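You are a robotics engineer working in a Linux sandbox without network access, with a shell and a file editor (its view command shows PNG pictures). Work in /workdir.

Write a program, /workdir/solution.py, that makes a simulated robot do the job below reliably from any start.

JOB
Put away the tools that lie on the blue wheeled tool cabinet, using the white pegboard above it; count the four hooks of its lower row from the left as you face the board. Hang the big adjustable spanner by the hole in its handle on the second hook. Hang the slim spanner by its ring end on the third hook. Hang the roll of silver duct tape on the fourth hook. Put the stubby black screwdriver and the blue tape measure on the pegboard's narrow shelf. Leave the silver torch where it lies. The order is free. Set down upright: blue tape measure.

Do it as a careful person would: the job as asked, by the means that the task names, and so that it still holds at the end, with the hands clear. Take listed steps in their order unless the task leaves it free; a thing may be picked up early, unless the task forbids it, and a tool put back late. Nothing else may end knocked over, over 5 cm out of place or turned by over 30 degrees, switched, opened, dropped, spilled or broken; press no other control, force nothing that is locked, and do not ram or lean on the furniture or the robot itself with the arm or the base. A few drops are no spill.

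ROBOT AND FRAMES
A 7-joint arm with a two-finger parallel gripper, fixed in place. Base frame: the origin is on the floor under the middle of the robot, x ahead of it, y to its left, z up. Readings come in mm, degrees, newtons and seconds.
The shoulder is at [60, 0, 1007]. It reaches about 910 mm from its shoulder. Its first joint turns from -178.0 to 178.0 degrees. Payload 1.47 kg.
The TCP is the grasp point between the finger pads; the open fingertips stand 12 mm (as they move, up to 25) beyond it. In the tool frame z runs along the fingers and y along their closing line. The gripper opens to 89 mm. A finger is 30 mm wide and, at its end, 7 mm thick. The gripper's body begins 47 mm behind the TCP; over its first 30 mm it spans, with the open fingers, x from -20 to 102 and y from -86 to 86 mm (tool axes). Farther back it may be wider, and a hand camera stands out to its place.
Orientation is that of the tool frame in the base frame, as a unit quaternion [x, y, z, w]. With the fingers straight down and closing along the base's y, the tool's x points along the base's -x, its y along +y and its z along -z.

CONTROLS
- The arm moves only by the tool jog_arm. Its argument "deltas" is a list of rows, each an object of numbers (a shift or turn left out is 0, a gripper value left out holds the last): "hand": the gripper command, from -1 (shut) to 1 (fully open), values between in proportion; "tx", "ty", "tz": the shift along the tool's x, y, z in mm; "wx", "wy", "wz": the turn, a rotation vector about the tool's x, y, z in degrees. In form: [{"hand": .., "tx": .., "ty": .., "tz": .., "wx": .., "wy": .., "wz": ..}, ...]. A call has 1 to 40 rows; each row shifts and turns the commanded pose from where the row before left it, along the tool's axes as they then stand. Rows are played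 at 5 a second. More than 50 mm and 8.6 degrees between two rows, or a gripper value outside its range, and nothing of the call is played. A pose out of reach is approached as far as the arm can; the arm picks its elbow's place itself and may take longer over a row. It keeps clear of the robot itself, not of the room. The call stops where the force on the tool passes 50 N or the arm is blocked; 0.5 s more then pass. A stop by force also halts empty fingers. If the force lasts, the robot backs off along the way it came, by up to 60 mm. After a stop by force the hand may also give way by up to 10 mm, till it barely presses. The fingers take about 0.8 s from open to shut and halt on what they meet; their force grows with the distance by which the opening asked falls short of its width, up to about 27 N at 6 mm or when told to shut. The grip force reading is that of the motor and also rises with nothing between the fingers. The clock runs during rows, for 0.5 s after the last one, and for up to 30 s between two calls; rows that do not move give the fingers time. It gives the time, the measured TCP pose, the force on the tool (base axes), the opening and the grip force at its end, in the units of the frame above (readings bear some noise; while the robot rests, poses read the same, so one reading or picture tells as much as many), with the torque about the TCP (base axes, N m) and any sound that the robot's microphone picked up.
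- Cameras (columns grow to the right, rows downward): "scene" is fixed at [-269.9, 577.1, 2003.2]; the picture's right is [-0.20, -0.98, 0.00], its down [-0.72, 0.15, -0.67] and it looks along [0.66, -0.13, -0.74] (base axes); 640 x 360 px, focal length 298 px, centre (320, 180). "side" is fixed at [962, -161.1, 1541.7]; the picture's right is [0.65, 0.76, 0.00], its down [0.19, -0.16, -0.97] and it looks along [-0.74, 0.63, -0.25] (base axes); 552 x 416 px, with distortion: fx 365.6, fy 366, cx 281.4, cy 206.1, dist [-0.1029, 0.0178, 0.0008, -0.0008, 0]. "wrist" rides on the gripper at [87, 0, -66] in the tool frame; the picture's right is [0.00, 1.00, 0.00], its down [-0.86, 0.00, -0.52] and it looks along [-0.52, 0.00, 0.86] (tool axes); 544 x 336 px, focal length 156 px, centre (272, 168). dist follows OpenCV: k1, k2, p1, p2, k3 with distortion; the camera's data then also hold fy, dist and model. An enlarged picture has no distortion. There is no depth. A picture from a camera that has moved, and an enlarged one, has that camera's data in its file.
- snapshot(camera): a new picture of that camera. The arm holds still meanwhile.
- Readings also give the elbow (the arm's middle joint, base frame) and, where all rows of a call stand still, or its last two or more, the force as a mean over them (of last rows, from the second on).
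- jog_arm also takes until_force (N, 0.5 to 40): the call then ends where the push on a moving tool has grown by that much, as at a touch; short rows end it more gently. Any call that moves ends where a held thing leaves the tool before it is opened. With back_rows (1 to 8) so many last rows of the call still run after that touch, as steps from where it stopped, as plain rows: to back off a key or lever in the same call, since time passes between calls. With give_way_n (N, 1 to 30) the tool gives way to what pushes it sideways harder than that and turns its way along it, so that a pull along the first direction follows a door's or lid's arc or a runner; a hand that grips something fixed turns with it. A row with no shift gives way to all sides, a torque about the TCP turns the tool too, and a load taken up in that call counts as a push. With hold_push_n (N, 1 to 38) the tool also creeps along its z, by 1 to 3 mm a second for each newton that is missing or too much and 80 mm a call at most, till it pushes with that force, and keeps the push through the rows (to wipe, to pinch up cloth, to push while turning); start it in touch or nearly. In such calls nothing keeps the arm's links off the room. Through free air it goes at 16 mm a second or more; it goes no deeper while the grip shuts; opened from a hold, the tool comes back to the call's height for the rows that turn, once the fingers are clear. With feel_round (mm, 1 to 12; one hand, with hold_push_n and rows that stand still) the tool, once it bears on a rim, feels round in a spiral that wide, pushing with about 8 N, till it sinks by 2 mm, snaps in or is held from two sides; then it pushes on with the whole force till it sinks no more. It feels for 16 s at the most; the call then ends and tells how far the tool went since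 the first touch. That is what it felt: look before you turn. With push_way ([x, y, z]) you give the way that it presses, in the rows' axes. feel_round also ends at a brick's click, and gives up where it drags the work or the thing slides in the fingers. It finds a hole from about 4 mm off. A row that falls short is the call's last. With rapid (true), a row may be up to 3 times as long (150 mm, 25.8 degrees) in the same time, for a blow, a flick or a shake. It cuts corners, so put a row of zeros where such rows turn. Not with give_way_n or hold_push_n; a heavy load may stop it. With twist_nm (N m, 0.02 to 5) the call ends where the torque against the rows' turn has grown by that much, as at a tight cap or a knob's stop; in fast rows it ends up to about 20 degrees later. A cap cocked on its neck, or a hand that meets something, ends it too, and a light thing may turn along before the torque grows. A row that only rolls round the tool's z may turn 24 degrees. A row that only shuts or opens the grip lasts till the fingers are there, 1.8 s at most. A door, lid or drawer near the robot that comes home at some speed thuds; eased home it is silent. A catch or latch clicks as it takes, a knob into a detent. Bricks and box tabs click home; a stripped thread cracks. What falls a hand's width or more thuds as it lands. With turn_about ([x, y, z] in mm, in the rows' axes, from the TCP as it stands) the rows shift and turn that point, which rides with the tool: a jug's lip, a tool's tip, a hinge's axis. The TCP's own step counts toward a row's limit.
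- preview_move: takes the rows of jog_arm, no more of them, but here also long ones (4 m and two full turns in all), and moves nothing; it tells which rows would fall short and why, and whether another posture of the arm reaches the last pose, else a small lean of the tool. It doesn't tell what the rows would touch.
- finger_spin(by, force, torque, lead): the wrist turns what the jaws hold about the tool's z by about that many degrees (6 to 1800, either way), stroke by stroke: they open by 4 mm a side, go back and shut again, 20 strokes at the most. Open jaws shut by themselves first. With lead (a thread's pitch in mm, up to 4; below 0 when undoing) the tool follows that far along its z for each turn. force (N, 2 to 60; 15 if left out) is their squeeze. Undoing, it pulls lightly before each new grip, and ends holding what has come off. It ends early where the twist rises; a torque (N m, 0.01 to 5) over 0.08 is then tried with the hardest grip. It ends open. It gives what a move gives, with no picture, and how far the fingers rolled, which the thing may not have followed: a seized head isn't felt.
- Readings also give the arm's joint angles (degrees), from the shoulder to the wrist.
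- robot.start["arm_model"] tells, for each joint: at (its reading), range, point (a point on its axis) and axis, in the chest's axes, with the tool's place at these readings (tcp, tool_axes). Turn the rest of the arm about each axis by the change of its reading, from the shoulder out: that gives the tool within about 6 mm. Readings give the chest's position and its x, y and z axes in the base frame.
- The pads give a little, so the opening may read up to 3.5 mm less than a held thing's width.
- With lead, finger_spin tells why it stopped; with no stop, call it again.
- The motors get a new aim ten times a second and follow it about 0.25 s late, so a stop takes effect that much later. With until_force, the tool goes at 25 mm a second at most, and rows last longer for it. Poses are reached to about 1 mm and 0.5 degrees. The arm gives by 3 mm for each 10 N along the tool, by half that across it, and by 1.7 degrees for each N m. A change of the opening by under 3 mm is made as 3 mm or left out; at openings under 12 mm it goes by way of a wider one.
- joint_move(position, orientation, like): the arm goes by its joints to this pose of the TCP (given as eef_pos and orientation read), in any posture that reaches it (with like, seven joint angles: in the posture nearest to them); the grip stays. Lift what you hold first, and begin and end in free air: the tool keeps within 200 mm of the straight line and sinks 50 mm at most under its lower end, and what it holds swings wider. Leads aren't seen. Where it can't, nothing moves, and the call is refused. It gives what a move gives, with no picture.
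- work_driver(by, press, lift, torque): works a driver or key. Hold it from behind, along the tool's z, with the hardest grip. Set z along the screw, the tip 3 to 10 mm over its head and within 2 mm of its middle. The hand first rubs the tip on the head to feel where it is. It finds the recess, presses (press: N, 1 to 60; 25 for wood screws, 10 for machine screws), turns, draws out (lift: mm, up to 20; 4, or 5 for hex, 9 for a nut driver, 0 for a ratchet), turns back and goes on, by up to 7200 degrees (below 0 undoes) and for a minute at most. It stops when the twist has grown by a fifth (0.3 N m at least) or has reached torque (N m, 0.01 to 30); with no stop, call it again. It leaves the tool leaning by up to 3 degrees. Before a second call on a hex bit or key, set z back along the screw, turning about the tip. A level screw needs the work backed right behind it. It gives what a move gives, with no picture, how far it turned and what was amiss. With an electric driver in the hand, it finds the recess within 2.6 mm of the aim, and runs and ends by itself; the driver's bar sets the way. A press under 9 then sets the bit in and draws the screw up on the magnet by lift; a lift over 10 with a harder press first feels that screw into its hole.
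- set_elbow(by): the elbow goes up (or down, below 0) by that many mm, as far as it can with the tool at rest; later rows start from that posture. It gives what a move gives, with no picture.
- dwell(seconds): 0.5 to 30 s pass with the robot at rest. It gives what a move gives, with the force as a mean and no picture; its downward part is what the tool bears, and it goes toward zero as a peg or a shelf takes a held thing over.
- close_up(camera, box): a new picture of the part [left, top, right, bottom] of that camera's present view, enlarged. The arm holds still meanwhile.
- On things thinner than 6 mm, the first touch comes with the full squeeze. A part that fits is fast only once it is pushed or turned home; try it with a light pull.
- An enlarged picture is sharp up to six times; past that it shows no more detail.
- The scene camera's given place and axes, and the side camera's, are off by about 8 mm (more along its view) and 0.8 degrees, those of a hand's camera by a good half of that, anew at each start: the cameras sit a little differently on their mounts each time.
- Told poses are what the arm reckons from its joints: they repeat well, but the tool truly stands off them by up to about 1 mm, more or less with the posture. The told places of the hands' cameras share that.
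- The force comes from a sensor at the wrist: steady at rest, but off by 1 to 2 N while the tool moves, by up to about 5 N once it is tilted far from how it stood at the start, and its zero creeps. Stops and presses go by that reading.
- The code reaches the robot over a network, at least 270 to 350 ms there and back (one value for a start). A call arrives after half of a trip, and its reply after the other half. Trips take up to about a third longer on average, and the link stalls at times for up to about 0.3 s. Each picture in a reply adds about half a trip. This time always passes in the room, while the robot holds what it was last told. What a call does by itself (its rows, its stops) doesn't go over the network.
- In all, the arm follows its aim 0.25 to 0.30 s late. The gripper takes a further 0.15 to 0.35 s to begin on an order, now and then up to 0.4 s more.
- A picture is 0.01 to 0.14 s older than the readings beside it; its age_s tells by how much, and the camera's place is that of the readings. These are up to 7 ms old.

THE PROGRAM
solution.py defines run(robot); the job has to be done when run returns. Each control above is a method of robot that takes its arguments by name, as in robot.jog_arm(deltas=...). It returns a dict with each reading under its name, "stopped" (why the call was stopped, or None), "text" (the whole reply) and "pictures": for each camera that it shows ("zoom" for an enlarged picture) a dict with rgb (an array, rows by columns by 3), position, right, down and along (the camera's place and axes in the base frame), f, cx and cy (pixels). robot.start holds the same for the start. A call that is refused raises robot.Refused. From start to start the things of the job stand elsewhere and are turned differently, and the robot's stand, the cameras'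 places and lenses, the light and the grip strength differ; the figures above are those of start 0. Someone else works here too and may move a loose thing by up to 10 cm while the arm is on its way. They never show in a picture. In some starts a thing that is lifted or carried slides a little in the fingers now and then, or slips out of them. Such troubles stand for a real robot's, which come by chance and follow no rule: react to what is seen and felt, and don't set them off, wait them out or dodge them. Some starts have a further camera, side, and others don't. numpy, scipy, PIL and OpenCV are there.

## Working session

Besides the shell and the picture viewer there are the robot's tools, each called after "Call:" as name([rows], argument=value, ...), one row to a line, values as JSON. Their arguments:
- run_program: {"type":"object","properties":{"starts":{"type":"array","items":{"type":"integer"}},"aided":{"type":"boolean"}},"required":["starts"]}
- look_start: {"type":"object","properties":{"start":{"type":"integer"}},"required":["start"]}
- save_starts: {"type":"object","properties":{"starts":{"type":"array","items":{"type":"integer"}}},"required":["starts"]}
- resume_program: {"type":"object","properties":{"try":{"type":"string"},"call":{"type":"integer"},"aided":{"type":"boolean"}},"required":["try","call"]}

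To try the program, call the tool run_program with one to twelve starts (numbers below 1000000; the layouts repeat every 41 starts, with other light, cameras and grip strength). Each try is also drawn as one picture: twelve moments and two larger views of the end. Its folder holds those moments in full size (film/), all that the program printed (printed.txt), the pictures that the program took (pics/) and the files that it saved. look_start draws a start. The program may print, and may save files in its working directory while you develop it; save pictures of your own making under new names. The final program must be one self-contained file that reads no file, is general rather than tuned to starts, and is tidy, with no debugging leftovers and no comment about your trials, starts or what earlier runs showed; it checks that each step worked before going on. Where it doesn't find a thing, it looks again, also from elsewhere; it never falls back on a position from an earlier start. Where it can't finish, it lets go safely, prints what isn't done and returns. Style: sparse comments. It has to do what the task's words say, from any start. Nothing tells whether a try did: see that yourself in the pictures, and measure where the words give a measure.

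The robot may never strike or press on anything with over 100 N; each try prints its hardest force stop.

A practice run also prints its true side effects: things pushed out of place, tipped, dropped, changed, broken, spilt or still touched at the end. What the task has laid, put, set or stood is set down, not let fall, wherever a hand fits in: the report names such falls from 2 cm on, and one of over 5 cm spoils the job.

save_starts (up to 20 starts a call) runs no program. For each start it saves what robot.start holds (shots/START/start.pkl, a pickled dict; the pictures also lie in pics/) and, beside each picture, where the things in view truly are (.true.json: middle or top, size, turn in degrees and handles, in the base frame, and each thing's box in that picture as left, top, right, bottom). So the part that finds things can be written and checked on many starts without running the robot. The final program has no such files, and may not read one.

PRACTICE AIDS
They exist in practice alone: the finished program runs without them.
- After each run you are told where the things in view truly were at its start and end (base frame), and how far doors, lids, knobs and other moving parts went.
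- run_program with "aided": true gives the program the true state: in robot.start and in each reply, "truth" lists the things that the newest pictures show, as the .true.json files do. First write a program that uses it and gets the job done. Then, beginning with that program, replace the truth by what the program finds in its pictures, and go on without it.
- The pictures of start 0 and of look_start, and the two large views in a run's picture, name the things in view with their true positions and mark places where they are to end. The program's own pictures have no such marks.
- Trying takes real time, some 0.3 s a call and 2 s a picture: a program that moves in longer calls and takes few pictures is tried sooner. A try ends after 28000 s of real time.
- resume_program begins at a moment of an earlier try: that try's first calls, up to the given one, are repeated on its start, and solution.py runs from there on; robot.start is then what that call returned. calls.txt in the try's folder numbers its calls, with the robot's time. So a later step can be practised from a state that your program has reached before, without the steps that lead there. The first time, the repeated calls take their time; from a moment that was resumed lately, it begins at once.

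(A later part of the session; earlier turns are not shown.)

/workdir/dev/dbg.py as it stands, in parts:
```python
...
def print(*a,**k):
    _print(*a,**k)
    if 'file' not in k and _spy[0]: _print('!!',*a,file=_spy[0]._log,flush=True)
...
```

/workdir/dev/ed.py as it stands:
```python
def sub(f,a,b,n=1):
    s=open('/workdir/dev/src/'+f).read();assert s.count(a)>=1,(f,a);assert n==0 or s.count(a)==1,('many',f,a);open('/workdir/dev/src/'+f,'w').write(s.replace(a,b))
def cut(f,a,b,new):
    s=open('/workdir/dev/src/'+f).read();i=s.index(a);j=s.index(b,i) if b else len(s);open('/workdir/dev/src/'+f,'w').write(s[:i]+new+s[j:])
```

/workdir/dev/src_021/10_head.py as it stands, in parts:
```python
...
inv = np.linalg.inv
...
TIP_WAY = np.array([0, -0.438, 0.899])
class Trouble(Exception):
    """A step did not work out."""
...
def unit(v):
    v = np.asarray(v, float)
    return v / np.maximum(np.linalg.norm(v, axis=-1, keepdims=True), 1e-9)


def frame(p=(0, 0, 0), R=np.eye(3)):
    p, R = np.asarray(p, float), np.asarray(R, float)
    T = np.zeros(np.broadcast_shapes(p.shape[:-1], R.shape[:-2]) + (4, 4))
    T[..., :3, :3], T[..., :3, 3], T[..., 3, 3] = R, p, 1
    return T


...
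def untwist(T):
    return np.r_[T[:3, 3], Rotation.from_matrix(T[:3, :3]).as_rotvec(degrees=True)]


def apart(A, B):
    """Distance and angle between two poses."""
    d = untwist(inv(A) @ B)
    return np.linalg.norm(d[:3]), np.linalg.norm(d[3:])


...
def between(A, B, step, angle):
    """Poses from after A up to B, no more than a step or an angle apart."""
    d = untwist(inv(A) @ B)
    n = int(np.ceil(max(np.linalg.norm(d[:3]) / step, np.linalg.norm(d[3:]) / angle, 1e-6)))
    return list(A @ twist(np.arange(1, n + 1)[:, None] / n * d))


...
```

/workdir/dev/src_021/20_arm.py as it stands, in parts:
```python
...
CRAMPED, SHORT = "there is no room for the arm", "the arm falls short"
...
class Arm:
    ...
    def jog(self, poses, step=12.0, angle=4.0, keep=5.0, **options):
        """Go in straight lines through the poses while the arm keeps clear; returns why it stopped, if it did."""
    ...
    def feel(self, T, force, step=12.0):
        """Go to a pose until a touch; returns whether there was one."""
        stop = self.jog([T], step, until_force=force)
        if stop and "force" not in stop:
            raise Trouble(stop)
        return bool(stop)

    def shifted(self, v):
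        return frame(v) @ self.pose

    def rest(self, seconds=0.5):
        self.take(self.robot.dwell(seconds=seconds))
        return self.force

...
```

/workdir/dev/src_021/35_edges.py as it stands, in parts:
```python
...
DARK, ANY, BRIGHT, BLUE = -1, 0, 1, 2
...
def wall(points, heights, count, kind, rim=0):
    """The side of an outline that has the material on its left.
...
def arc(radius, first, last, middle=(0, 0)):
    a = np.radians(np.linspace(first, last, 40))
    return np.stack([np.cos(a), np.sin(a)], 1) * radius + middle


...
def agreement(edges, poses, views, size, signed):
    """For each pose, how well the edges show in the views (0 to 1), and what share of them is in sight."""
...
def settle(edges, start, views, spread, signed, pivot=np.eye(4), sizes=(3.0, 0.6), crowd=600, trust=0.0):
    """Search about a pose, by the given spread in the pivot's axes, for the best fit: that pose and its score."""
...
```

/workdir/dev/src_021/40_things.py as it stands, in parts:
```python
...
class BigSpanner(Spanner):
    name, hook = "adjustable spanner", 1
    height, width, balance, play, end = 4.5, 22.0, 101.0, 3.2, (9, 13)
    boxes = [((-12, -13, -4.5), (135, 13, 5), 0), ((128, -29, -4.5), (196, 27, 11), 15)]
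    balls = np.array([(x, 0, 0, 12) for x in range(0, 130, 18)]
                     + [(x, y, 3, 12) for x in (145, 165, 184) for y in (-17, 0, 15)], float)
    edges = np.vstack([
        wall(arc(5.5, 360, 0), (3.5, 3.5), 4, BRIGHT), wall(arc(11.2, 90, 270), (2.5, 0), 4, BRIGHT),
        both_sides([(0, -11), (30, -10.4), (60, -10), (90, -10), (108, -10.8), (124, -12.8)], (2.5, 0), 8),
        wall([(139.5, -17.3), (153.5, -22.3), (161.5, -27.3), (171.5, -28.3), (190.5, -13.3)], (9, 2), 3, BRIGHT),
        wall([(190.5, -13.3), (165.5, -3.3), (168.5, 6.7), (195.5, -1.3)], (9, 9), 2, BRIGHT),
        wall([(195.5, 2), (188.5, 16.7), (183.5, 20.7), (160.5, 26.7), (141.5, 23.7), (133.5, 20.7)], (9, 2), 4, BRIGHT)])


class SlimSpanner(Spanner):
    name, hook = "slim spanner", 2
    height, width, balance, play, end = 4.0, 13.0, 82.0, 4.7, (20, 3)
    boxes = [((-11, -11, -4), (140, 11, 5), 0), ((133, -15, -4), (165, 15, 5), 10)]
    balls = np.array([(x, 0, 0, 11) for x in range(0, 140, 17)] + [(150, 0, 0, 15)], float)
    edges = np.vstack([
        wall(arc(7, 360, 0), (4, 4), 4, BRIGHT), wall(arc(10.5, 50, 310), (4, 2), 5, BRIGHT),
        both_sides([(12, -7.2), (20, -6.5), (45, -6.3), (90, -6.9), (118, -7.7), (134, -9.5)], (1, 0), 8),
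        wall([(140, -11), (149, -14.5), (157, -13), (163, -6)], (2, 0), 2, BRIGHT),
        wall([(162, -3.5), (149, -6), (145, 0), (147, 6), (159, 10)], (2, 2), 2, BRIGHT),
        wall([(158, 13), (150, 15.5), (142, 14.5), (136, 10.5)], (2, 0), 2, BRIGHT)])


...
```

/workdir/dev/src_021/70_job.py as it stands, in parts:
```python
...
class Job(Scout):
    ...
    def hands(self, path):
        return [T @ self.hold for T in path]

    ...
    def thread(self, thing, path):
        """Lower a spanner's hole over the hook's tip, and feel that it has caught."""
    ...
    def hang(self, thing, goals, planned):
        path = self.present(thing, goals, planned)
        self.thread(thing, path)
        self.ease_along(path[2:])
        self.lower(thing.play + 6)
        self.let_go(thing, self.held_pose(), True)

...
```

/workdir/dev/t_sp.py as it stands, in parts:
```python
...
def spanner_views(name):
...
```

```bash
cd /workdir/dev; cat src/70_job.py; cat dbg.py; cat build.sh ed.py
```

```text
# ---------------------------------------------------------------- the job

MOST_TRIES = 12


class Job(Scout):
    def __init__(self, robot):
        super().__init__(robot)
        self.tools = [t for kind in (Screwdriver, TapeMeasure, DuctTape, Spanner) for t in self.things if isinstance(t, kind)]
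        self.hold = None
        self.way_out = []

    def hands(self, path):
        return [T @ self.hold for T in path]

    def held_pose(self):
        return self.arm.pose @ inv(self.hold)

    def set_hold(self, thing, pose):
        self.hold = inv(pose) @ self.arm.pose
        self.arm.load, self.arm.held_width = carried(inv(self.hold), thing.balls), self.arm.width

    def back_out(self):
        way, self.way_out = self.way_out, []
        if way:
            self.arm.jog(way, step=5, until_force=20)

    def pick(self, thing, plan):
        arm, grip = self.arm, plan.grip
        self.keep_clear()
        arm.set_width(grip.opening)
        arm.travel(*plan.postures)
        self.confirm(thing)
        if thing.tries % 2:
            self.confirm_neighbours(thing)
        hand = thing.pose @ grip.pose
        if sweep([stand_off(hand), hand], hand_balls(grip.opening), self.blocks(thing)[1:]) < 0:
            raise Trouble("there is no room for the fingers")
        self.way_out = [stand_off(hand)]
        if arm.jog([stand_off(hand), hand], until_force=6):
            raise Moved("the hand met something on its way down")
        seen = refit(thing.edges, thing.pose, without([self.close_look(thing)], self.others(thing)),
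                     (9, 9, 0, 0, 0, 9), True, frame(at(thing.pose, thing.middle)), 0.25)
        off = untwist(inv(seen.pose @ grip.pose) @ arm.pose)
        if seen.score < 0.15 < seen.sight or np.linalg.norm(off[:3]) > 6:
            raise Moved("it is not between the fingers")
        arm.set_width(0)
        if abs(arm.width - grip.width) > 6:
            arm.set_width(grip.opening)
            raise Moved("the fingers did not close on it as they should")
        thing.pose = arm.pose @ inv(grip.pose @ twist(off * (1, 0, 1, 0, 1, 0)))
        if isinstance(thing, Spanner):
            seen = self.sight(thing, self.eyes.look(padded(moved(thing.pose, thing.telltale), 24)), 1.5)
            thing.pose = seen.pose if seen.score > 0.5 else thing.pose
        self.set_hold(thing, thing.pose)
        thing.pose, self.way_out = None, lifting(arm.pose)[1:]
        arm.jog(lifting(arm.pose))
        self.way_out = []

    def check_hold(self, thing):
        """Look how the thing sits in the fingers now; returns how far it has slid or turned."""
        arm, start, exact = self.arm, self.arm.pose, isinstance(thing, Spanner)
        sags = frame(np.outer(thing.sags, start[2, 1] * start[:3, 1] - Z))
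        for aside in (0, 60, -60) if exact else (0,):
            if aside:
                arm.jog([frame(aside * X) @ start], step=20)
            pose = self.held_pose()
            view = self.eyes.look(padded(moved(pose, thing.telltale), 28), not isinstance(thing, ShelfThing))
            seen = refit(thing.edges, pose, [view], thing.give, exact, arm.pose, 0.05 if exact else 0.23, sags)
            slid = max(apart(pose, seen.pose))
            if seen.score > 0.65 if exact else seen.score > 0.42 and slid > 6:
                self.set_hold(thing, seen.pose)
                return slid
        return 0

    def present(self, thing, goals, planned=None):
        """Bring the held thing to where a goal's path begins, and give that path."""
        arm = self.arm
        for _ in range(4):
            held = thing, self.hold, arm.width, arm.joints
            path = planned and self.best_goal(*held, [(planned, 0)], 400)
            _, planned, postures = path if path and path[1] else self.best_goal(*held, goals)
            if planned is None:
                raise Regrip("it cannot go there as it is held")
            self.keep_clear()
            arm.travel(*postures)
            if self.check_hold(thing) < 5:
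                return planned
        raise Regrip("it keeps sliding in the fingers")

    def lower(self, depth):
        """Go down gently till the held thing bears on something."""
        if not self.arm.feel(self.arm.shifted(-depth * Z), 3, 1):
            raise Trouble("nothing takes its weight")

    def let_go(self, thing, pose, placed):
        arm = self.arm
        thing.pose, thing.placed, arm.load = pose, placed, None
        arm.set_width(arm.width + LET_GO)
        self.way_out = [arm.pose @ frame((0, 0, -70)) if placed else stand_off(arm.pose)]
        self.back_out()

    def carry_in(self, path):
        """Take the held thing along a path to just over its end; a touch near a station shifts the rest."""
        arm, aside = self.arm, np.eye(4)
        self.way_out = [arm.pose]
        for hand in self.hands(path[1:-1]):
            if arm.feel(aside @ hand, 5):
                short = (arm.pose - hand)[:3, 3] * (1, 1, 0)
                aside = frame(short + 2 * unit(short))
                if np.linalg.norm(short) > 12 or arm.feel(aside @ hand, 5):
                    raise Trouble("it met something on the way to its place")
            self.way_out.insert(0, aside @ hand)
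        arm.feel(frame((0, 0, 10)) @ aside @ path[-1] @ self.hold, 4, 4)

    def set_down(self, thing, goals, planned=None, placed=True):
        path = self.present(thing, goals, planned)
        self.carry_in(path)
        self.lower(26)
        pose = self.held_pose()
        if placed and pose[2, 3] > path[-1][2, 3] + (9 if isinstance(thing, ShelfThing) else 15):
            raise Trouble("it comes to rest too high")
        self.let_go(thing, pose if placed and isinstance(thing, DuctTape) else level(pose, path[-1][2, 3]), placed)

    def thread(self, thing, path):
        """Lower a spanner's hole over the hook's tip, and feel that it has caught."""
        arm = self.arm
        over, through = self.hands(path[1:3])
        self.way_out = [frame((0, -70, -30)) @ over]
        if arm.jog([frame((0, -25, -5)) @ over], step=20) or arm.feel(over, 4) or arm.jog([over]):
            raise Trouble("it did not get over the hook")
        self.way_out.insert(0, over)
        if arm.feel(through, 3, 2):
            raise Trouble("the hook's tip missed the hole")
        self.way_out.insert(0, through)
        if not arm.feel(arm.shifted(path[2][:3, 0] * (thing.play + 4)), 2.5, 1):
            raise Trouble("the hook does not hold it")
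        arm.jog([through])

    def ease_along(self, path):
        """Follow a path on the hook, giving way where it binds; the last few degrees may be left to the spanner."""
        arm, relief = self.arm, np.zeros(3)
        free = arm.rest()
        for T in [T for a, b in zip(path, path[1:]) for T in between(a, b, 4, 9)]:
            for _ in range(4):
                stop = arm.jog([frame(relief) @ T @ self.hold], step=2, angle=2.5, keep=35, until_force=6)
                if stop in (CRAMPED, SHORT) and T[2, 0] < -0.9:
                    return
                push = arm.force - free
                if np.linalg.norm(push) > 3:
                    relief += unit(push) * min(0.12 * np.linalg.norm(push), 1)
                if not stop:
                    break
            else:
                raise Trouble("it binds on the hook")
            self.way_out.insert(0, arm.pose)

    def hang(self, thing, goals, planned):
        path = self.present(thing, goals, planned)
        self.thread(thing, path)
        self.ease_along(path[2:])
        self.lower(thing.play + 6)
        self.let_go(thing, self.held_pose(), True)

    def deliver(self, thing, planned):
        """Take the held thing to its place, by another way if one fails."""
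        for attempt in range(3):
            goals = [(path, cost + 50 * attempt * rng.random()) for path, cost in thing.goals(self.hooks)]
            try:
                return (self.hang if isinstance(thing, Spanner) else self.set_down)(thing, goals, None if attempt else planned)
            except (Lost, Regrip):
                raise
            except Trouble as trouble:
                print(f"{thing.name}: {trouble}")
                self.back_out()
        raise Regrip("it needs a new grip")

    def choose(self):
        """The next move: in the usual order, unless a tool is hemmed in."""
        moves = []
        for thing in self.tools:
            if not thing.placed and thing.pose is not None and thing.tries < MOST_TRIES:
                moves.append(self.next_move(thing))
                if moves[-1].cost < (560 if isinstance(thing, ShelfThing) else 420):
                    return moves[-1]
        return min((move for move in moves if move.plan.grip), key=lambda move: move.cost, default=None)

    def put_away(self, move):
        thing = move.thing
        thing.tries += 1
        self.pick(thing, move.plan)
        if move.turning:
            return self.set_down(thing, self.mat_goals(thing), move.plan.goal, False)
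        self.deliver(thing, move.plan.goal)
        if not self.is_in_place(thing) and not self.inspect(thing):
            thing.placed = False
            raise Moved("it did not stay in its place")

    def lay_down(self):
        """Lower whatever is held onto the freest part of the mat, just as it is held."""
        arm = self.arm
        load, arm.load = arm.load, None
        if load is None:
            return
        self.back_out()
        spots = grid(range(-220, 221, 40), range(-300, -139, 40), [MAT])
        poses = frame(spots, arm.pose[:3, :3])
        room = np.minimum(gaps(carried(poses, arm.tool_balls(load=load)) * (1, 1, 0, 1) + (0, 0, MAT, 0), self.loose()).min(1), 40)
        down = poses[(room - 0.05 * np.linalg.norm(spots - arm.pose[:3, 3], axis=1)).argmax()]
        arm.jog([frame((0, 0, max(arm.pose[2, 3] - MAT, 130))) @ down], until_force=10)
        arm.jog([down], step=3, until_force=3)
        arm.set_width(arm.width + LET_GO)
        arm.jog([stand_off(arm.pose)], until_force=10)

    def recover(self, move, trouble):
        """Get back to an empty hand in free air, and find the things anew if they may have moved."""
        arm, thing = self.arm, move.thing
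        try:
            if arm.load is not None:
                self.back_out()
                self.set_down(thing, self.mat_goals(thing), placed=False)
        except Trouble:
            self.lay_down()
        if thing.pose is None:
            arm.set_width(move.plan.grip.opening)
            self.way_out = [arm.pose @ frame((0, 0, -70))] if self.way_out else []
        self.back_out()
        if thing.pose is None or isinstance(trouble, Moved):
            self.survey()
        if thing.pose is None and not move.turning:
            thing.pose = move.plan.goal[-1]
            thing.placed = self.inspect(thing)
            thing.pose = thing.pose if thing.placed else None

    def work(self):
        self.find_bearings()
        for _ in range(3):
            self.survey()
            while move := self.choose():
                try:
                    self.put_away(move)
                except Trouble as trouble:
                    print(f"{move.thing.name}: {trouble}")
                    self.recover(move, trouble)
            for thing in self.tools:
                thing.placed = thing.placed and self.inspect(thing)
            if all(thing.placed for thing in self.tools):
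                return


def run(robot):
    job = Job(robot)
    try:
        job.work()
    except (Trouble, robot.Refused) as trouble:
        print(f"Stopped: {trouble}")
        job.lay_down()
    left = [thing.name for thing in job.tools if not thing.placed]
    print("Not done: " + ", ".join(left) if left else "All five tools are put away.")

import sys,pickle,time,traceback
LOG={'views':[],'fits':[],'notes':[]};_spy=[None];_job=[None]
def _where(n=2):
    names=[];f=sys._getframe(n);thing=''
    while f and f.f_code.co_name not in('work','run','_run'):
        if not f.f_code.co_name.startswith(('<','_')): names.append(f.f_code.co_name)
        if not thing and isinstance(f.f_locals.get('other',f.f_locals.get('thing')),Thing): thing=f.f_locals.get('other',f.f_locals.get('thing')).name
        f=f.f_back
    return thing,'<'.join(names)
def _note(*a):
    print('#',*a,file=_spy[0]._log,flush=True)
class Spy:
    def __init__(s,robot,log): s._r=robot;s.start=robot.start;s.Refused=robot.Refused;s._log=log;s._last=robot.start;s._n=0;s._truth=None
    def __getattr__(s,name):
        f=getattr(s._r,name)
        def call(**k):
            s._n+=1
            short={a:(np.round(b,1).tolist() if a in('position','like') else b) for a,b in k.items() if a not in('deltas','orientation')}
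            if 'deltas' in k: short['rows']=len(k['deltas']);short['sum']={a:round(sum(r.get(a,0) for r in k['deltas']),1) for a in k['deltas'][0]}
            try: r=f(**k)
            except s.Refused as e:
                s._n-=1;print(name,short,'REFUSED',e,'from',s._last['joint angles'],file=s._log,flush=True);raise
            s._truth=r.get('truth')
            w='<'.join(x for x in _where()[1].split('<') if x not in('jog','call','take'))
            if 'eef_pos' in r:
                s._last=r;extra=[l for l in r['text'].split('\n') if not l.startswith(('time','eef','orient','contact','wrist_t','width','finger_f','joint a','elbow','chest','mean','joints allow','truth'))]
                room=_job[0].arm.room if _job[0] else np.eye(4)
                print(s._n,'<'.join(w.split('<')[:2]),name,short,'->',r['time'],at(inv(room),r['eef_pos']).round(1).tolist(),np.round(r['joint angles']).astype(int).tolist(),'F',(room[:3,:3].T@r.get('mean force',r['contact_force'])).round(1).tolist(),'w',r['width'],r['stopped'],extra,file=s._log,flush=True)
            else: print(s._n,name,short,file=s._log,flush=True)
            return r
        return call
_look=Eyes.look
def _spied_look(self,*a,**k):
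    v=_look(self,*a,**k);v.id=len(LOG['views']);j=_job[0]
    LOG['views'].append(dict(png=cv2.imencode('.png',v.rgb.astype(np.uint8))[1],free=cv2.imencode('.png',v.free.astype(np.uint8))[1],f=v.f,centre=v.centre,told=v.told,pose=v.pose,id=v.id,where=_where(),truth=_spy[0]._truth,room=self.arm.room,tool=self.arm.pose,width=self.arm.width,call=_spy[0]._n,hold=j.hold,hooks=j.hooks.copy(),cabinet=j.cabinet,things={t.name:(t.pose,t.placed) for t in j.things}))
    return v
Eyes.look=_spied_look
_settle=settle
def settle(edges,start,views,spread,signed,*a,**k):
    r=_settle(edges,start,views,spread,signed,*a,**k);w=_where()
    LOG['fits'].append(dict(edges=edges,start=start,views=[getattr(v,'id',-1) for v in views],spread=spread,signed=signed,pose=r.pose,score=r.score,sight=r.sight,where=w))
    if 'search' not in w[1]: _note('fit',len(LOG['fits'])-1,w[0],'<'.join(w[1].split('<')[:3]),'view',getattr(views[0],'id',-1),f'score {r.score:.2f} sight {r.sight:.2f}',untwist(inv(start)@r.pose).round(1).tolist())
    return r
_search=search
def search(thing,views,cabinet):
    r=_search(thing,views,cabinet)
    if r[0].pose is not None: _note('search',thing.name,f'{r[0].score:.2f}',r[0].pose[:3,3].round(1).tolist(),round(heading(r[0].pose[:,0])),r[0].pose[2,:3].round(1).tolist())
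    return r
_init=Job.__init__
def _spied_init(self,robot): _init(self,robot);_job[0]=self
Job.__init__=_spied_init
_choose=Job.choose
def _spied_choose(self):
    t0=time.time();m=_choose(self)
    if m: _note('move',m.thing.name,round(m.cost),'turning' if m.turning else '','grip z',m.plan.grip.pose[:3,2].round(2).tolist(),'w',m.plan.grip.width,m.plan.grip.opening,'goal',m.plan.goal[-1][:3,3].round().tolist(),f'{time.time()-t0:.0f}s')
    return m
Job.choose=_spied_choose
_print=print
def print(*a,**k):
    _print(*a,**k)
    if 'file' not in k and _spy[0]: _print('!!',*a,file=_spy[0]._log,flush=True)
_run=run
def run(robot):
    _spy[0]=Spy(robot,open('spy.txt','w'));t0=time.time()
    try: _run(_spy[0])
    finally:
        pickle.dump(LOG,open('log.pkl','wb'));_note('real',round(time.time()-t0),'cpu',round(time.process_time()))
#!/bin/sh
cd /workdir/dev
if [ "$1" = final ]; then cat src/*.py > ../solution.py; else cat src/*.py dbg.py > ../solution.py; fi
python3 -m py_compile ../solution.py && rm -rf ../__pycache__ && wc -l ../solution.py
def sub(f,a,b,n=1):
    s=open('/workdir/dev/src/'+f).read();assert s.count(a)>=1,(f,a);assert n==0 or s.count(a)==1,('many',f,a);open('/workdir/dev/src/'+f,'w').write(s.replace(a,b))
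def cut(f,a,b,new):
    s=open('/workdir/dev/src/'+f).read();i=s.index(a);j=s.index(b,i) if b else len(s);open('/workdir/dev/src/'+f,'w').write(s[:i]+new+s[j:])
```

```bash
cd /workdir/dev; cat lib.py; cat t_sp.py; cat spy.py; cat fits.py; ls; ls ../runs | tail -40; df -h /workdir | tail -1
```

```text
import glob,pickle,json,os,sys,time
exec(''.join(open(f).read() for f in sorted(glob.glob('/workdir/dev/src/*.py'))))
np.set_printoptions(precision=2,suppress=True,linewidth=170)
def truth_of(s):
    th={}
    for f in glob.glob(f'/workdir/shots/{s%41}/pics/*.true.json'):
        for t in json.load(open(f))['things']:
            if 'size' in t: th[t['name']]=t
    return th
def true_room(th):
    sh=th['pegboard shelf'];R=spin(2,sh['yaw']);o=np.array(sh['top'])*[1,1,0]
    if R[:,1]@o<0:R=spin(2,sh['yaw']+180)
    return frame(o+R[:,1]*48.7,R)
def load_view(d):
    v=View.__new__(View);v.__dict__.update(d);v.rgb=v.rgb.astype(np.float32);v.free=v.free.astype(np.float32);v.blurred={};v.free[max(int(v.centre[1]+BODY_SLOPE*v.f),0):]=0;return v
def montage(ims,cols,name='/workdir/view/m.png',sc=1):
    h=max(i.shape[0] for i in ims);w=max(i.shape[1] for i in ims);rows=(len(ims)+cols-1)//cols
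    M=np.zeros((rows*h,cols*w,3),np.uint8)
    for k,i in enumerate(ims): M[k//cols*h:k//cols*h+i.shape[0],k%cols*w:k%cols*w+i.shape[1]]=np.clip(i,0,255)
    if sc!=1: M=cv2.resize(M,None,fx=sc,fy=sc,interpolation=cv2.INTER_AREA)
    cv2.imwrite(name,M[...,::-1])
def datasets():
    for f in sorted(glob.glob('/workdir/runs/*/data.pkl')):
        s=int(f.split('start')[1].split('/')[0]);d=pickle.load(open(f,'rb'))
        for k in ('cal','hooks','survey','close'): d[k]=[load_view(v) for v in d.get(k,[])]
        yield s,d
TRUE={'adjustable spanner':('adjustable spanner',(-91.5,1.3)),'slim spanner':('spanner',(-77,-1)),'duct tape':('duct tape',(0,0)),'screwdriver':('stubby screwdriver',(-26,0)),'tape measure':('tape measure',(0,0)),'torch':('torch',(0,0))}
def true_pose(thing,th,room):
    nm,off=TRUE[thing.name]
    t=[v for k,v in th.items() if k==nm or (nm=='torch' and nm in k)]
    if not t: return None
    t=t[0]
    return inv(room)@frame((*t['centre'][:2],MAT+thing.height),spin(2,t['yaw']))@frame((*off,0))
def truth_of(s):
    th={}
    for f in glob.glob(f'/workdir/shots/{s%41}/pics/*.true.json'):
        for t in json.load(open(f))['things']:
            if 'size' in t and not (t['name']=='spanner' and t['centre'][2]<950): th[t['name']]=t
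    return th
class Fake:
    def __init__(s,n): s.start=pickle.load(open(f'/workdir/shots/{n}/start.pkl','rb'))

def overlay(view,edges,T,sc=2,crop=True,size=0.01,color=(255,0,0),im=None):
    if im is None: im=cv2.resize(view.rgb*(0.6+0.4*view.free[...,None]),None,fx=sc,fy=sc,interpolation=cv2.INTER_CUBIC).clip(0,255).astype(np.uint8)
    i,o,seen=outline(edges,T[None],view,size);p=(i[0]+0.5)*sc-0.5
    for q,s in zip(p,seen[0]):
        if s>0.3 and np.abs(q).max()<1e4: cv2.circle(im,(int(q[0]*8),int(q[1]*8)),9,color,-1,cv2.LINE_AA,3)
    if crop:
        lo=np.clip(p.min(0)-25,0,None).astype(int);hi=(p.max(0)+25).astype(int);im=im[lo[1]:max(hi[1],lo[1]+5),lo[0]:max(hi[0],lo[0]+5)]
    return im
def fitbox(im,w,h):
    if im.size==0: return np.zeros((h,w,3),np.uint8)
    k=min(w/im.shape[1],h/im.shape[0]);return cv2.resize(im,None,fx=k*0.999,fy=k*0.999,interpolation=cv2.INTER_AREA if k<1 else cv2.INTER_CUBIC)

def load_log(run):
    L=pickle.load(open(glob.glob(f'/workdir/runs/{run}*/log.pkl')[0],'rb'))
    for d in L['views']:
        v=View.__new__(View);v.__dict__.update(d);v.rgb=cv2.imdecode(d['png'],1).astype(np.float32);v.free=cv2.imdecode(d['free'],0).astype(np.float32);v.blurred={}
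        v.th={t['name']:t for t in (d['truth'] or []) if 'size' in t and not (t['name']=='spanner' and t['centre'][2]<950)}
        d['v']=v
    L['V']=[d['v'] for d in L['views']]
    return L
def true_centre(v,name):
    t=v.th.get(TRUE[name][0]);return None if t is None else at(inv(v.room),t['centre'])
exec(open('/workdir/dev/lib.py').read())
# in-hand views of the spanners without a slide, with the pose from the pick
def spanner_views(name):
    cache=f'/tmp/sp_{name[:4]}.pkl'
    if not os.path.exists(cache):
      D=[]
      for run in sorted(sum([glob.glob(f'/workdir/runs/{r}*') for r in '016,017,019,020,021'.split(',')],[])):
        if not os.path.exists(run+'/log.pkl'): continue
        L=load_log(os.path.basename(run));prev=None
        for f in L['fits']:
            if f['where'][0]!=name: continue
            if 'check_hold' in f['where'][1] and prev and 'pick' in prev['where'][1]:
                v=L['V'][f['views'][0]]
                D.append((os.path.basename(run),v.id,{k:x for k,x in v.__dict__.items() if k not in('v',)},f['start'],f['edges'],f['score'],f['pose']))
            prev=f
      pickle.dump(D,open(cache,'wb'))
    out=[]
    for run,i,d,start,edges,score,pose in pickle.load(open(cache,'rb')):
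        v=View.__new__(View);v.__dict__.update(d);out.append((run,v,start,edges,score,pose))
    return out
if __name__=='__main__':
  ims=[]
  for name in('adjustable spanner','slim spanner'):
    D=spanner_views(name);print(name,len(D))
    for run,v,start,edges,score,pose in D: print(run,v.id,f'{score:.2f}',untwist(inv(start)@pose).round(1))
    for run,v,start,edges,score,pose in D[-4:]: ims.append(overlay(v,edges,start,2,False)[:,300:-300])
  montage(ims,4)
import sys,re
n=0;lo,hi=(int(sys.argv[2]),int(sys.argv[3])) if len(sys.argv)>3 else (0,1e9);short=len(sys.argv)==3
for l in open(sys.argv[1]+'/spy.txt'):
    if l[0].isdigit(): n=int(l.split()[0])
    if not lo<=n<=hi or 'close_up' in l or 'snapshot' in l: continue
    if short and l[0].isdigit() and l.rstrip().endswith('None []'): continue
    l=re.sub(r"'sum': \{(.*?)\}",lambda m:re.sub(r"'\w+': ","",m.group(1)),l.rstrip())
    l=l.replace("'","").replace(' None []','').replace('jog_arm ','').replace(', ',' ').replace('until_force: ','uf').replace('rows: ','r').replace('-0.0','0').replace('.0 ',' ').replace('.0]',']')
    l=re.sub(r'stopped in row (\d+): the force on the tool changed.*',r'STOP \1',l);l=re.sub(r'\[-?\d+( -?\d+){6}\] ','',l) if short else l
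    print(l[:260])
exec(open('/workdir/dev/lib.py').read())
L=load_log(sys.argv[1]);ims=[]
for a in sys.argv[3:]:
    if a[0]=='v':
        v=L['V'][int(a[1:])];im=v.rgb.astype(np.uint8).copy();lab=f"{a} {v.where[0][:5]} {v.where[1][:30]}"
    else:
        f=L['fits'][int(a)];v=L['V'][f['views'][0]]
        im=overlay(v,f['edges'],f['start'],1,False,color=(0,160,255));im=overlay(v,f['edges'],f['pose'],1,False,im=im)
        lab=f"{a} v{v.id} {f['where'][0][:5]} {f['where'][1][:26]} {f['score']:.2f}"
        if f['where'][0] in TRUE and true_centre(v,f['where'][0]) is not None:
            c=true_centre(v,f['where'][0]);off=np.r_[-np.array(TRUE[f['where'][0]][1]),0]
            print(a,f['where'][0],'true centre in fit frame',at(inv(f['pose']),c)-off,'in start frame',at(inv(f['start']),c)-off,'tilt',v.th[TRUE[f['where'][0]][0]]['tilt'])
    cv2.putText(im,lab,(3,14),0,0.5,(0,200,0),1);ims.append(im)
montage(ims,int(sys.argv[2]))
build.sh
cal0.py
collect.py
dbg.py
ed.py
elbows.py
ex1.py
ex2.py
ex3.py
exlib.py
exp1.py
exp2.py
exph.py
fits.py
ik.pkl
kin.py
lib.py
meas.py
meas2.py
mont.py
shots.py
slides.py
spy.py
src
src_017
src_020
src_021
summ.py
t_bench.py
t_cab.py
t_dbg.py
t_fit.py
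t_gap.py
t_hang.py
t_hold.py
t_hold_fn.py
t_hook.py
t_ik.py
t_ik2.py
t_ik3.py
t_lower.py
t_map.py
t_pick.py
t_plan.py
t_prof.py
t_rim.py
t_room.py
t_route.py
t_scr.py
t_search.py
t_show.py
t_slip.py
t_sp.py
t_survey.py
t_tm.py
t_tmp.py
x0.npy
zero.py
016_start3
016_start4
016_start5
017_start11
017_start13
017_start23
017_start6
017_start7
017_start8
018_start6
019_start12
019_start14
019_start15
019_start16
019_start6
019_start9
020_start0
020_start10
020_start16
020_start17
020_start19
020_start20
020_start21
020_start22
020_start24
020_start25
020_start26
020_start27
021_start17
021_start18
021_start21
021_start24
021_start26
021_start28
021_start29
021_start30
021_start31
021_start32
021_start33
021_start34
/dev/vda        252G  4.2G   78G   6% /
```

```bash
cd /workdir/dev; cat > t_sp2.py <<'E'
exec(open('/workdir/dev/t_sp.py').read().split("if __name__")[0])
# grow the outline by g (mm) and see where the free fit lands relative to the pose from the pick
def grown(edges,g,gh=0):
    e=edges.copy();n=unit(e[:,9:12]*(1,1,0))
    k=np.full(len(e),g);k[:16]=gh
    e[:,:3]+=n*k[:,None];e[:,3:6]+=n*k[:,None];return e
name=sys.argv[1]
D=spanner_views(name)
thing=BigSpanner() if name[0]=='a' else SlimSpanner()
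keep=[d for d in D if max(apart(d[2],d[5]))<8]
print(len(D),len(keep))
for g,gh in ((0,0),(0.3,0),(0.5,0),(0.7,0),(0.5,0.3),(0.5,-0.3)):
    out=[]
    for run,v,start,edges,score,pose in keep[-24:]:
        e=grown(edges,g,gh)
        s=settle(e,start,[v],thing.give,True,v.tool,crowd=600,trust=0.006)
        out.append([*untwist(inv(start)@s.pose),s.score,agreement(e,start[None],[v],1.2,True)[0][0]])
    out=np.array(out);print(g,gh,'median',np.median(out,0),'mad',np.median(np.abs(out-np.median(out,0)),0)[:6]*1.5)
E
(python3 t_sp2.py "adjustable spanner" > /tmp/a.txt &  python3 t_sp2.py "slim spanner" > /tmp/b.txt; wait); cat /tmp/a.txt /tmp/b.txt
```

```text
45 45
0 0 median [ 2.48 -0.09  5.25 -0.02  1.24  0.07  0.77  0.72] mad [1.47 0.44 1.64 0.21 0.59 0.2 ]
0.3 0 median [ 1.42 -0.02  2.28  0.01  0.82  0.07  0.78  0.74] mad [1.46 0.39 2.03 0.08 1.15 0.14]
0.5 0 median [ 0.23 -0.01  0.07 -0.01  0.97  0.05  0.78  0.74] mad [1.35 0.39 1.14 0.21 1.07 0.14]
0.7 0 median [-0.54 -0.05 -1.46  0.05  0.86  0.07  0.78  0.74] mad [1.32 0.31 1.75 0.15 0.92 0.12]
0.5 0.3 median [1.06 0.01 1.24 0.   1.41 0.05 0.78 0.74] mad [1.21 0.32 1.29 0.19 0.83 0.13]
0.5 -0.3 median [ 0.21 -0.06 -0.26 -0.    0.57  0.06  0.78  0.74] mad [1.17 0.37 1.26 0.14 0.62 0.14]
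50 50
0 0 median [ 0.55 -0.02  2.32  0.03  0.09  0.12  0.74  0.69] mad [1.16 0.8  1.95 0.31 1.69 0.29]
0.3 0 median [ 0.23  0.02  0.41  0.06 -0.74  0.09  0.74  0.7 ] mad [0.95 1.03 1.38 0.15 3.14 0.32]
0.5 0 median [-0.2  -0.1  -1.58  0.05 -0.39  0.16  0.74  0.69] mad [0.72 0.7  1.35 0.25 1.72 0.27]
0.7 0 median [-0.52 -0.15 -3.28  0.06 -0.37  0.07  0.74  0.68] mad [0.83 0.73 2.43 0.18 1.65 0.21]
0.5 0.3 median [ 0.2  -0.12  0.56  0.03  0.73  0.14  0.74  0.68] mad [1.   0.83 1.36 0.24 2.06 0.42]
0.5 -0.3 median [-0.12 -0.09 -2.95  0.02 -1.48  0.09  0.74  0.69] mad [1.06 0.77 1.62 0.27 2.08 0.22]
```

```bash
cd /workdir/runs; for r in 016* 017* 019* 020* 021*; do [ -f $r/spy.txt ] && grep -n -B4 "missed the hole" $r/spy.txt | grep -v "^--" | sed -e "s/'sum': //; s/'//g; s/stopped in row \([0-9]*\): the force on the tool changed/STOP \1/" | grep -v "^[0-9]*-#" | tail -n 40| grep -E "thread" | sed "s/^/$r /" | cut -c1-330 | awk '{ $2=""; print }' | sed -e 's/\[-\?[0-9]*, -\?[0-9]*, -\?[0-9]*, -\?[0-9]*, -\?[0-9]*, -\?[0-9]*, -\?[0-9]*\]//' | grep -E "until_force: 3"; done
```

```text
020_start22  thread<hang jog_arm {until_force: 3, rows: 18, {tx: -14.8, ty: -1.2, tz: 31.1, wx: -0.1, wy: 0.1, wz: 0.3}} -> 278.8 [-114.6, -180.4, 1404.8]  F [-0.1, 1.9, -1.2] w 20.8 STOP 15 by as much as was asked; the commanded pose now lies on the rows line, as far along as the tool got ["s
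020_start26  thread<hang jog_arm {until_force: 3, rows: 18, {tx: -24.6, ty: 0.1, tz: 23.9, wx: 0.2, wy: 0.1, wz: 0.3}} -> 343.5 [-114.5, -186.4, 1404.1]  F [0.1, -0.1, -2.5] w 20.8 STOP 13 by as much as was asked; the commanded pose now lies on the rows line, as far along as the tool got ["stop
021_start21  feel<thread jog_arm {until_force: 3, rows: 18, {tx: -19.7, ty: 0.8, tz: 28.7, wx: -0.3, wy: 0.2, wz: -0.2}} -> 650.2 [-114.6, -177.9, 1394.1]  F [-1.4, 2.2, -2.1] w 20.8 STOP 18 by as much as was asked; the commanded pose now lies on the rows line, as far along as the tool got [s
021_start24  feel<thread jog_arm {until_force: 3, rows: 17, {tx: -19.9, ty: -0.3, tz: 27.4, wx: -0.3, wy: 0.1, wz: 0.1}} -> 367.6 [-112.9, -181.8, 1403.1]  F [1.0, 2.5, -2.0] w 20.9 STOP 15 by as much as was asked; the commanded pose now lies on the rows line, as far along as the tool got ["st
021_start24  feel<thread jog_arm {until_force: 3, rows: 18, {tx: -19.6, ty: 0.4, tz: 28.3, wx: -0.0, wy: -0.1, wz: 0.3}} -> 387.6 [-114.1, -180.1, 1400.6]  F [0.6, 0.3, -3.1] w 20.9 STOP 16 by as much as was asked; the commanded pose now lies on the rows line, as far along as the tool got ["st
021_start29  feel<thread jog_arm {until_force: 3, rows: 18, {tx: -24.7, ty: 0.6, tz: 24.2, wx: -0.1, wy: -0.0, wz: -0.1}} -> 305.0 [-113.7, -183.1, 1400.5]  F [-0.6, 0.1, -2.3] w 20.8 STOP 16 by as much as was asked; the commanded pose now lies on the rows line, as far along as the tool got ["
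021_start29  feel<thread jog_arm {until_force: 3, rows: 18, {tx: -25.6, ty: -0.7, tz: 24.2, wx: -0.1, wy: -0.1, wz: 0.1}} -> 323.5 [-113.6, -182.4, 1400.7]  F [-0.7, 2.7, -1.4] w 20.8 STOP 16 by as much as was asked; the commanded pose now lies on the rows line, as far along as the tool got ["
021_start29  feel<thread jog_arm {until_force: 3, rows: 18, {tx: -24.6, ty: -0.3, tz: 23.8, wx: 0.0, wy: 0.2, wz: 0.3}} -> 341.9 [-112.6, -181.7, 1399.7]  F [-0.7, 3.3, -0.9] w 20.8 STOP 17 by as much as was asked; the commanded pose now lies on the rows line, as far along as the tool got ["st
021_start34  feel<thread jog_arm {until_force: 3, rows: 18, {tx: -14.6, ty: 1.0, tz: 30.8, wx: -0.3, wy: 0.2, wz: 0.2}} -> 359.6 [-113.9, -175.8, 1412.2]  F [0.9, -1.6, -2.8] w 21.3 STOP 9 by as much as was asked; the commanded pose now lies on the rows line, as far along as the tool got ["sto
021_start34  feel<thread jog_arm {until_force: 3, rows: 17, {tx: -14.0, ty: -1.1, tz: 29.9, wx: 0.2, wy: 0.1, wz: 0.3}} -> 375.3 [-114.5, -177.7, 1415.7]  F [0.6, -2.7, -3.6] w 21.3 STOP 6 by as much as was asked; the commanded pose now lies on the rows line, as far along as the tool got ["stop
```

```bash
cd /workdir/dev; cat > /tmp/e1.py <<'E'
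exec(open('/workdir/dev/ed.py').read())
sub('40_things.py','wall(arc(11.2, 90, 270), (2.5, 0), 4, BRIGHT)','wall(arc(11.7, 90, 270), (2.5, 0), 4, BRIGHT)')
sub('40_things.py','[(0, -11), (30, -10.4), (60, -10), (90, -10), (108, -10.8), (124, -12.8)]','[(0, -11.5), (30, -10.9), (60, -10.5), (90, -10.5), (108, -11.3), (124, -13.3)]')
sub('40_things.py','wall(arc(10.5, 50, 310)','wall(arc(10.8, 50, 310)')
sub('40_things.py','[(12, -7.2), (20, -6.5), (45, -6.3), (90, -6.9), (118, -7.7), (134, -9.5)]','[(12, -7.5), (20, -6.8), (45, -6.6), (90, -7.2), (118, -8), (134, -9.8)]')
cut('70_job.py','    def thread(self','    def hang(self','''    def thread(self, thing, path):
        """Lower a spanner's hole over the hook's tip, and feel that it has caught."""
        arm = self.arm
        over, through = self.hands(path[1:3])
        self.way_out = [frame((0, -70, -30)) @ over]
        if arm.jog([frame((0, -25, -5)) @ over], step=20) or arm.feel(over, 4) or arm.jog([over]):
            raise Trouble("it did not get over the hook")
        self.way_out.insert(0, over)
        free = arm.rest()
        if arm.feel(through, 3, 2):
            if apart(arm.pose, through)[0] > 9:
                raise Trouble("the hook's tip missed the hole")
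            rub = unit(arm.force - free)
            through = frame(2 * (rub - rub @ TIP_WAY * TIP_WAY)) @ through
            self.hold = inv(path[2]) @ through
            arm.feel(through, 5, 1)
        self.way_out.insert(0, through)
        if not arm.feel(arm.shifted(path[2][:3, 0] * (thing.play + 4)), 2.5, 1):
            raise Trouble("the hook does not hold it")
        arm.jog([through])
        return free

    def ease_along(self, path, free):
        """Follow a path on the hook, giving way where it binds; the last few degrees may be left to the spanner."""
        arm, relief = self.arm, np.zeros(3)
        for T in [T for a, b in zip(path, path[1:]) for T in between(a, b, 4, 9)]:
            for _ in range(4):
                stop = arm.jog([frame(relief) @ T @ self.hold], step=2, angle=2.5, keep=35, until_force=6)
                if stop in (CRAMPED, SHORT) and T[2, 0] < -0.9:
                    return
                push = arm.force - free
                if np.linalg.norm(push) > 3:
                    relief += unit(push) * min(0.12 * np.linalg.norm(push), 1)
                if not stop:
                    break
            else:
                raise Trouble("it binds on the hook")
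            self.way_out.insert(0, arm.pose)

''')
sub('70_job.py','''        self.thread(thing, path)
        self.ease_along(path[2:])
''','''        free = self.thread(thing, path)
        self.ease_along(path[2:], free)
''')
sub('70_job.py','''and feel that it has caught."""''','''and feel that it has caught; gives the force in free air."""''')
E
python3 /tmp/e1.py; for s in 18 24; do grep -E "^# (fit|move)" ../runs/021_start$s/spy.txt | grep -E "duct" | grep -vE "survey" | head -12; done
```

```text
# fit 24 duct tape on_mat<sight<confirm_neighbours view 18 score 0.52 sight 0.99 [-0.6, 0.3, 0.0, 0.0, 0.0, 8.3]
# move duct tape 401 turning grip z [-0.17, -0.62, -0.77] w 22 48 goal [-1.0, -279.0, 984.0] 10s
# fit 60 duct tape on_mat<sight<confirm view 42 score 0.41 sight 0.99 [-0.4, -1.1, 0.0, 0.0, 0.0, 1.1]
# move duct tape 400 turning grip z [-0.17, -0.62, -0.77] w 22 48 goal [-1.0, -279.0, 984.0] 18s
# fit 64 duct tape on_mat<sight<confirm view 49 score 0.41 sight 0.99 [-0.6, -1.0, 0.0, 0.0, 0.0, -0.1]
# move duct tape 400 turning grip z [-0.17, -0.62, -0.77] w 22 48 goal [-1.0, -279.0, 984.0] 8s
# fit 68 duct tape on_mat<sight<confirm view 56 score 0.43 sight 0.99 [-0.7, -0.7, 0.0, -0.0, -0.0, -110.3]
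# fit 69 duct tape refit<pick<put_away view 58 score 0.01 sight 0.72 [0.1, 0.0, 0.0, 0.0, 0.0, -0.0]
# fit 70 duct tape refit<pick<put_away view 58 score 0.02 sight 0.69 [4.7, -0.9, 0.0, 0.0, 0.0, 0.1]
# move duct tape 413 turning grip z [-0.17, -0.62, -0.77] w 22 48 goal [-1.0, -279.0, 984.0] 13s
# fit 74 duct tape on_mat<sight<confirm view 65 score 0.40 sight 0.99 [-0.2, -1.5, 0.0, 0.0, 0.0, 2.6]
# move duct tape 400 turning grip z [-0.17, -0.62, -0.77] w 22 48 goal [-1.0, -279.0, 984.0] 16s
# fit 53 duct tape on_mat<sight<confirm_neighbours view 33 score 0.68 sight 0.99 [-2.9, 1.6, 0.0, 0.0, 0.0, -0.9]
# move duct tape 418 turning grip z [-0.32, -0.56, -0.77] w 22 48 goal [61.0, -234.0, 984.0] 20s
# fit 99 duct tape on_mat<sight<confirm view 63 score 0.43 sight 0.99 [2.3, 6.9, 0.0, 0.0, 0.0, 12.0]
# move duct tape 378 turning grip z [0.17, -0.62, -0.77] w 22 48 goal [60.0, -234.0, 984.0] 12s
# fit 105 duct tape on_mat<sight<confirm view 71 score 0.48 sight 0.99 [-0.1, 5.6, 0.0, 0.0, 0.0, -9.9]
# fit 106 duct tape refit<pick<put_away view 72 score -0.03 sight 0.68 [0.0, 0.0, 0.0, 0.0, 0.0, 0.0]
# fit 107 duct tape refit<pick<put_away view 72 score -0.01 sight 0.73 [5.8, 3.9, 0.0, 0.0, 0.0, 0.2]
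# move duct tape 381 turning grip z [0.17, -0.62, -0.77] w 22 48 goal [61.0, -234.0, 984.0] 11s
# fit 112 duct tape on_mat<sight<confirm view 79 score 0.47 sight 0.99 [-0.2, 5.2, 0.0, 0.0, 0.0, 2.2]
# fit 113 duct tape refit<pick<put_away view 81 score -0.03 sight 0.73 [0.0, 0.0, 0.0, 0.0, 0.0, -0.0]
# fit 114 duct tape refit<pick<put_away view 81 score -0.02 sight 0.76 [4.7, 4.3, 0.0, 0.0, 0.0, -0.6]
# move duct tape 383 turning grip z [0.17, -0.62, -0.77] w 22 48 goal [60.0, -234.0, 984.0] 16s
```

```bash
cd /workdir/dev; python3 fits.py 021_start18 3 60 69 v57; cp ../view/m.png /tmp/a.png; python3 fits.py 021_start24 3 99 106 105; python3 -c "
import cv2,numpy as np
cv2.imwrite('/workdir/view/m.png',np.vstack([cv2.imread('/tmp/a.png'),cv2.imread('/workdir/view/m.png')]))"
```

```text
60 duct tape true centre in fit frame [-1.17  2.08  0.  ] in start frame [-1.65  1.    0.  ] tilt 0
69 duct tape true centre in fit frame [-1.15  1.98  0.  ] in start frame [-1.09  1.99  0.  ] tilt 0
99 duct tape true centre in fit frame [-1.75 -2.64  0.  ] in start frame [1.14 3.98 0.  ] tilt 0
106 duct tape true centre in fit frame [ 2.39 -2.95  0.  ] in start frame [ 2.4  -2.93  0.  ] tilt 0
105 duct tape true centre in fit frame [ 2.87 -2.47  0.  ] in start frame [2.29 2.69 0.  ] tilt 0
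```

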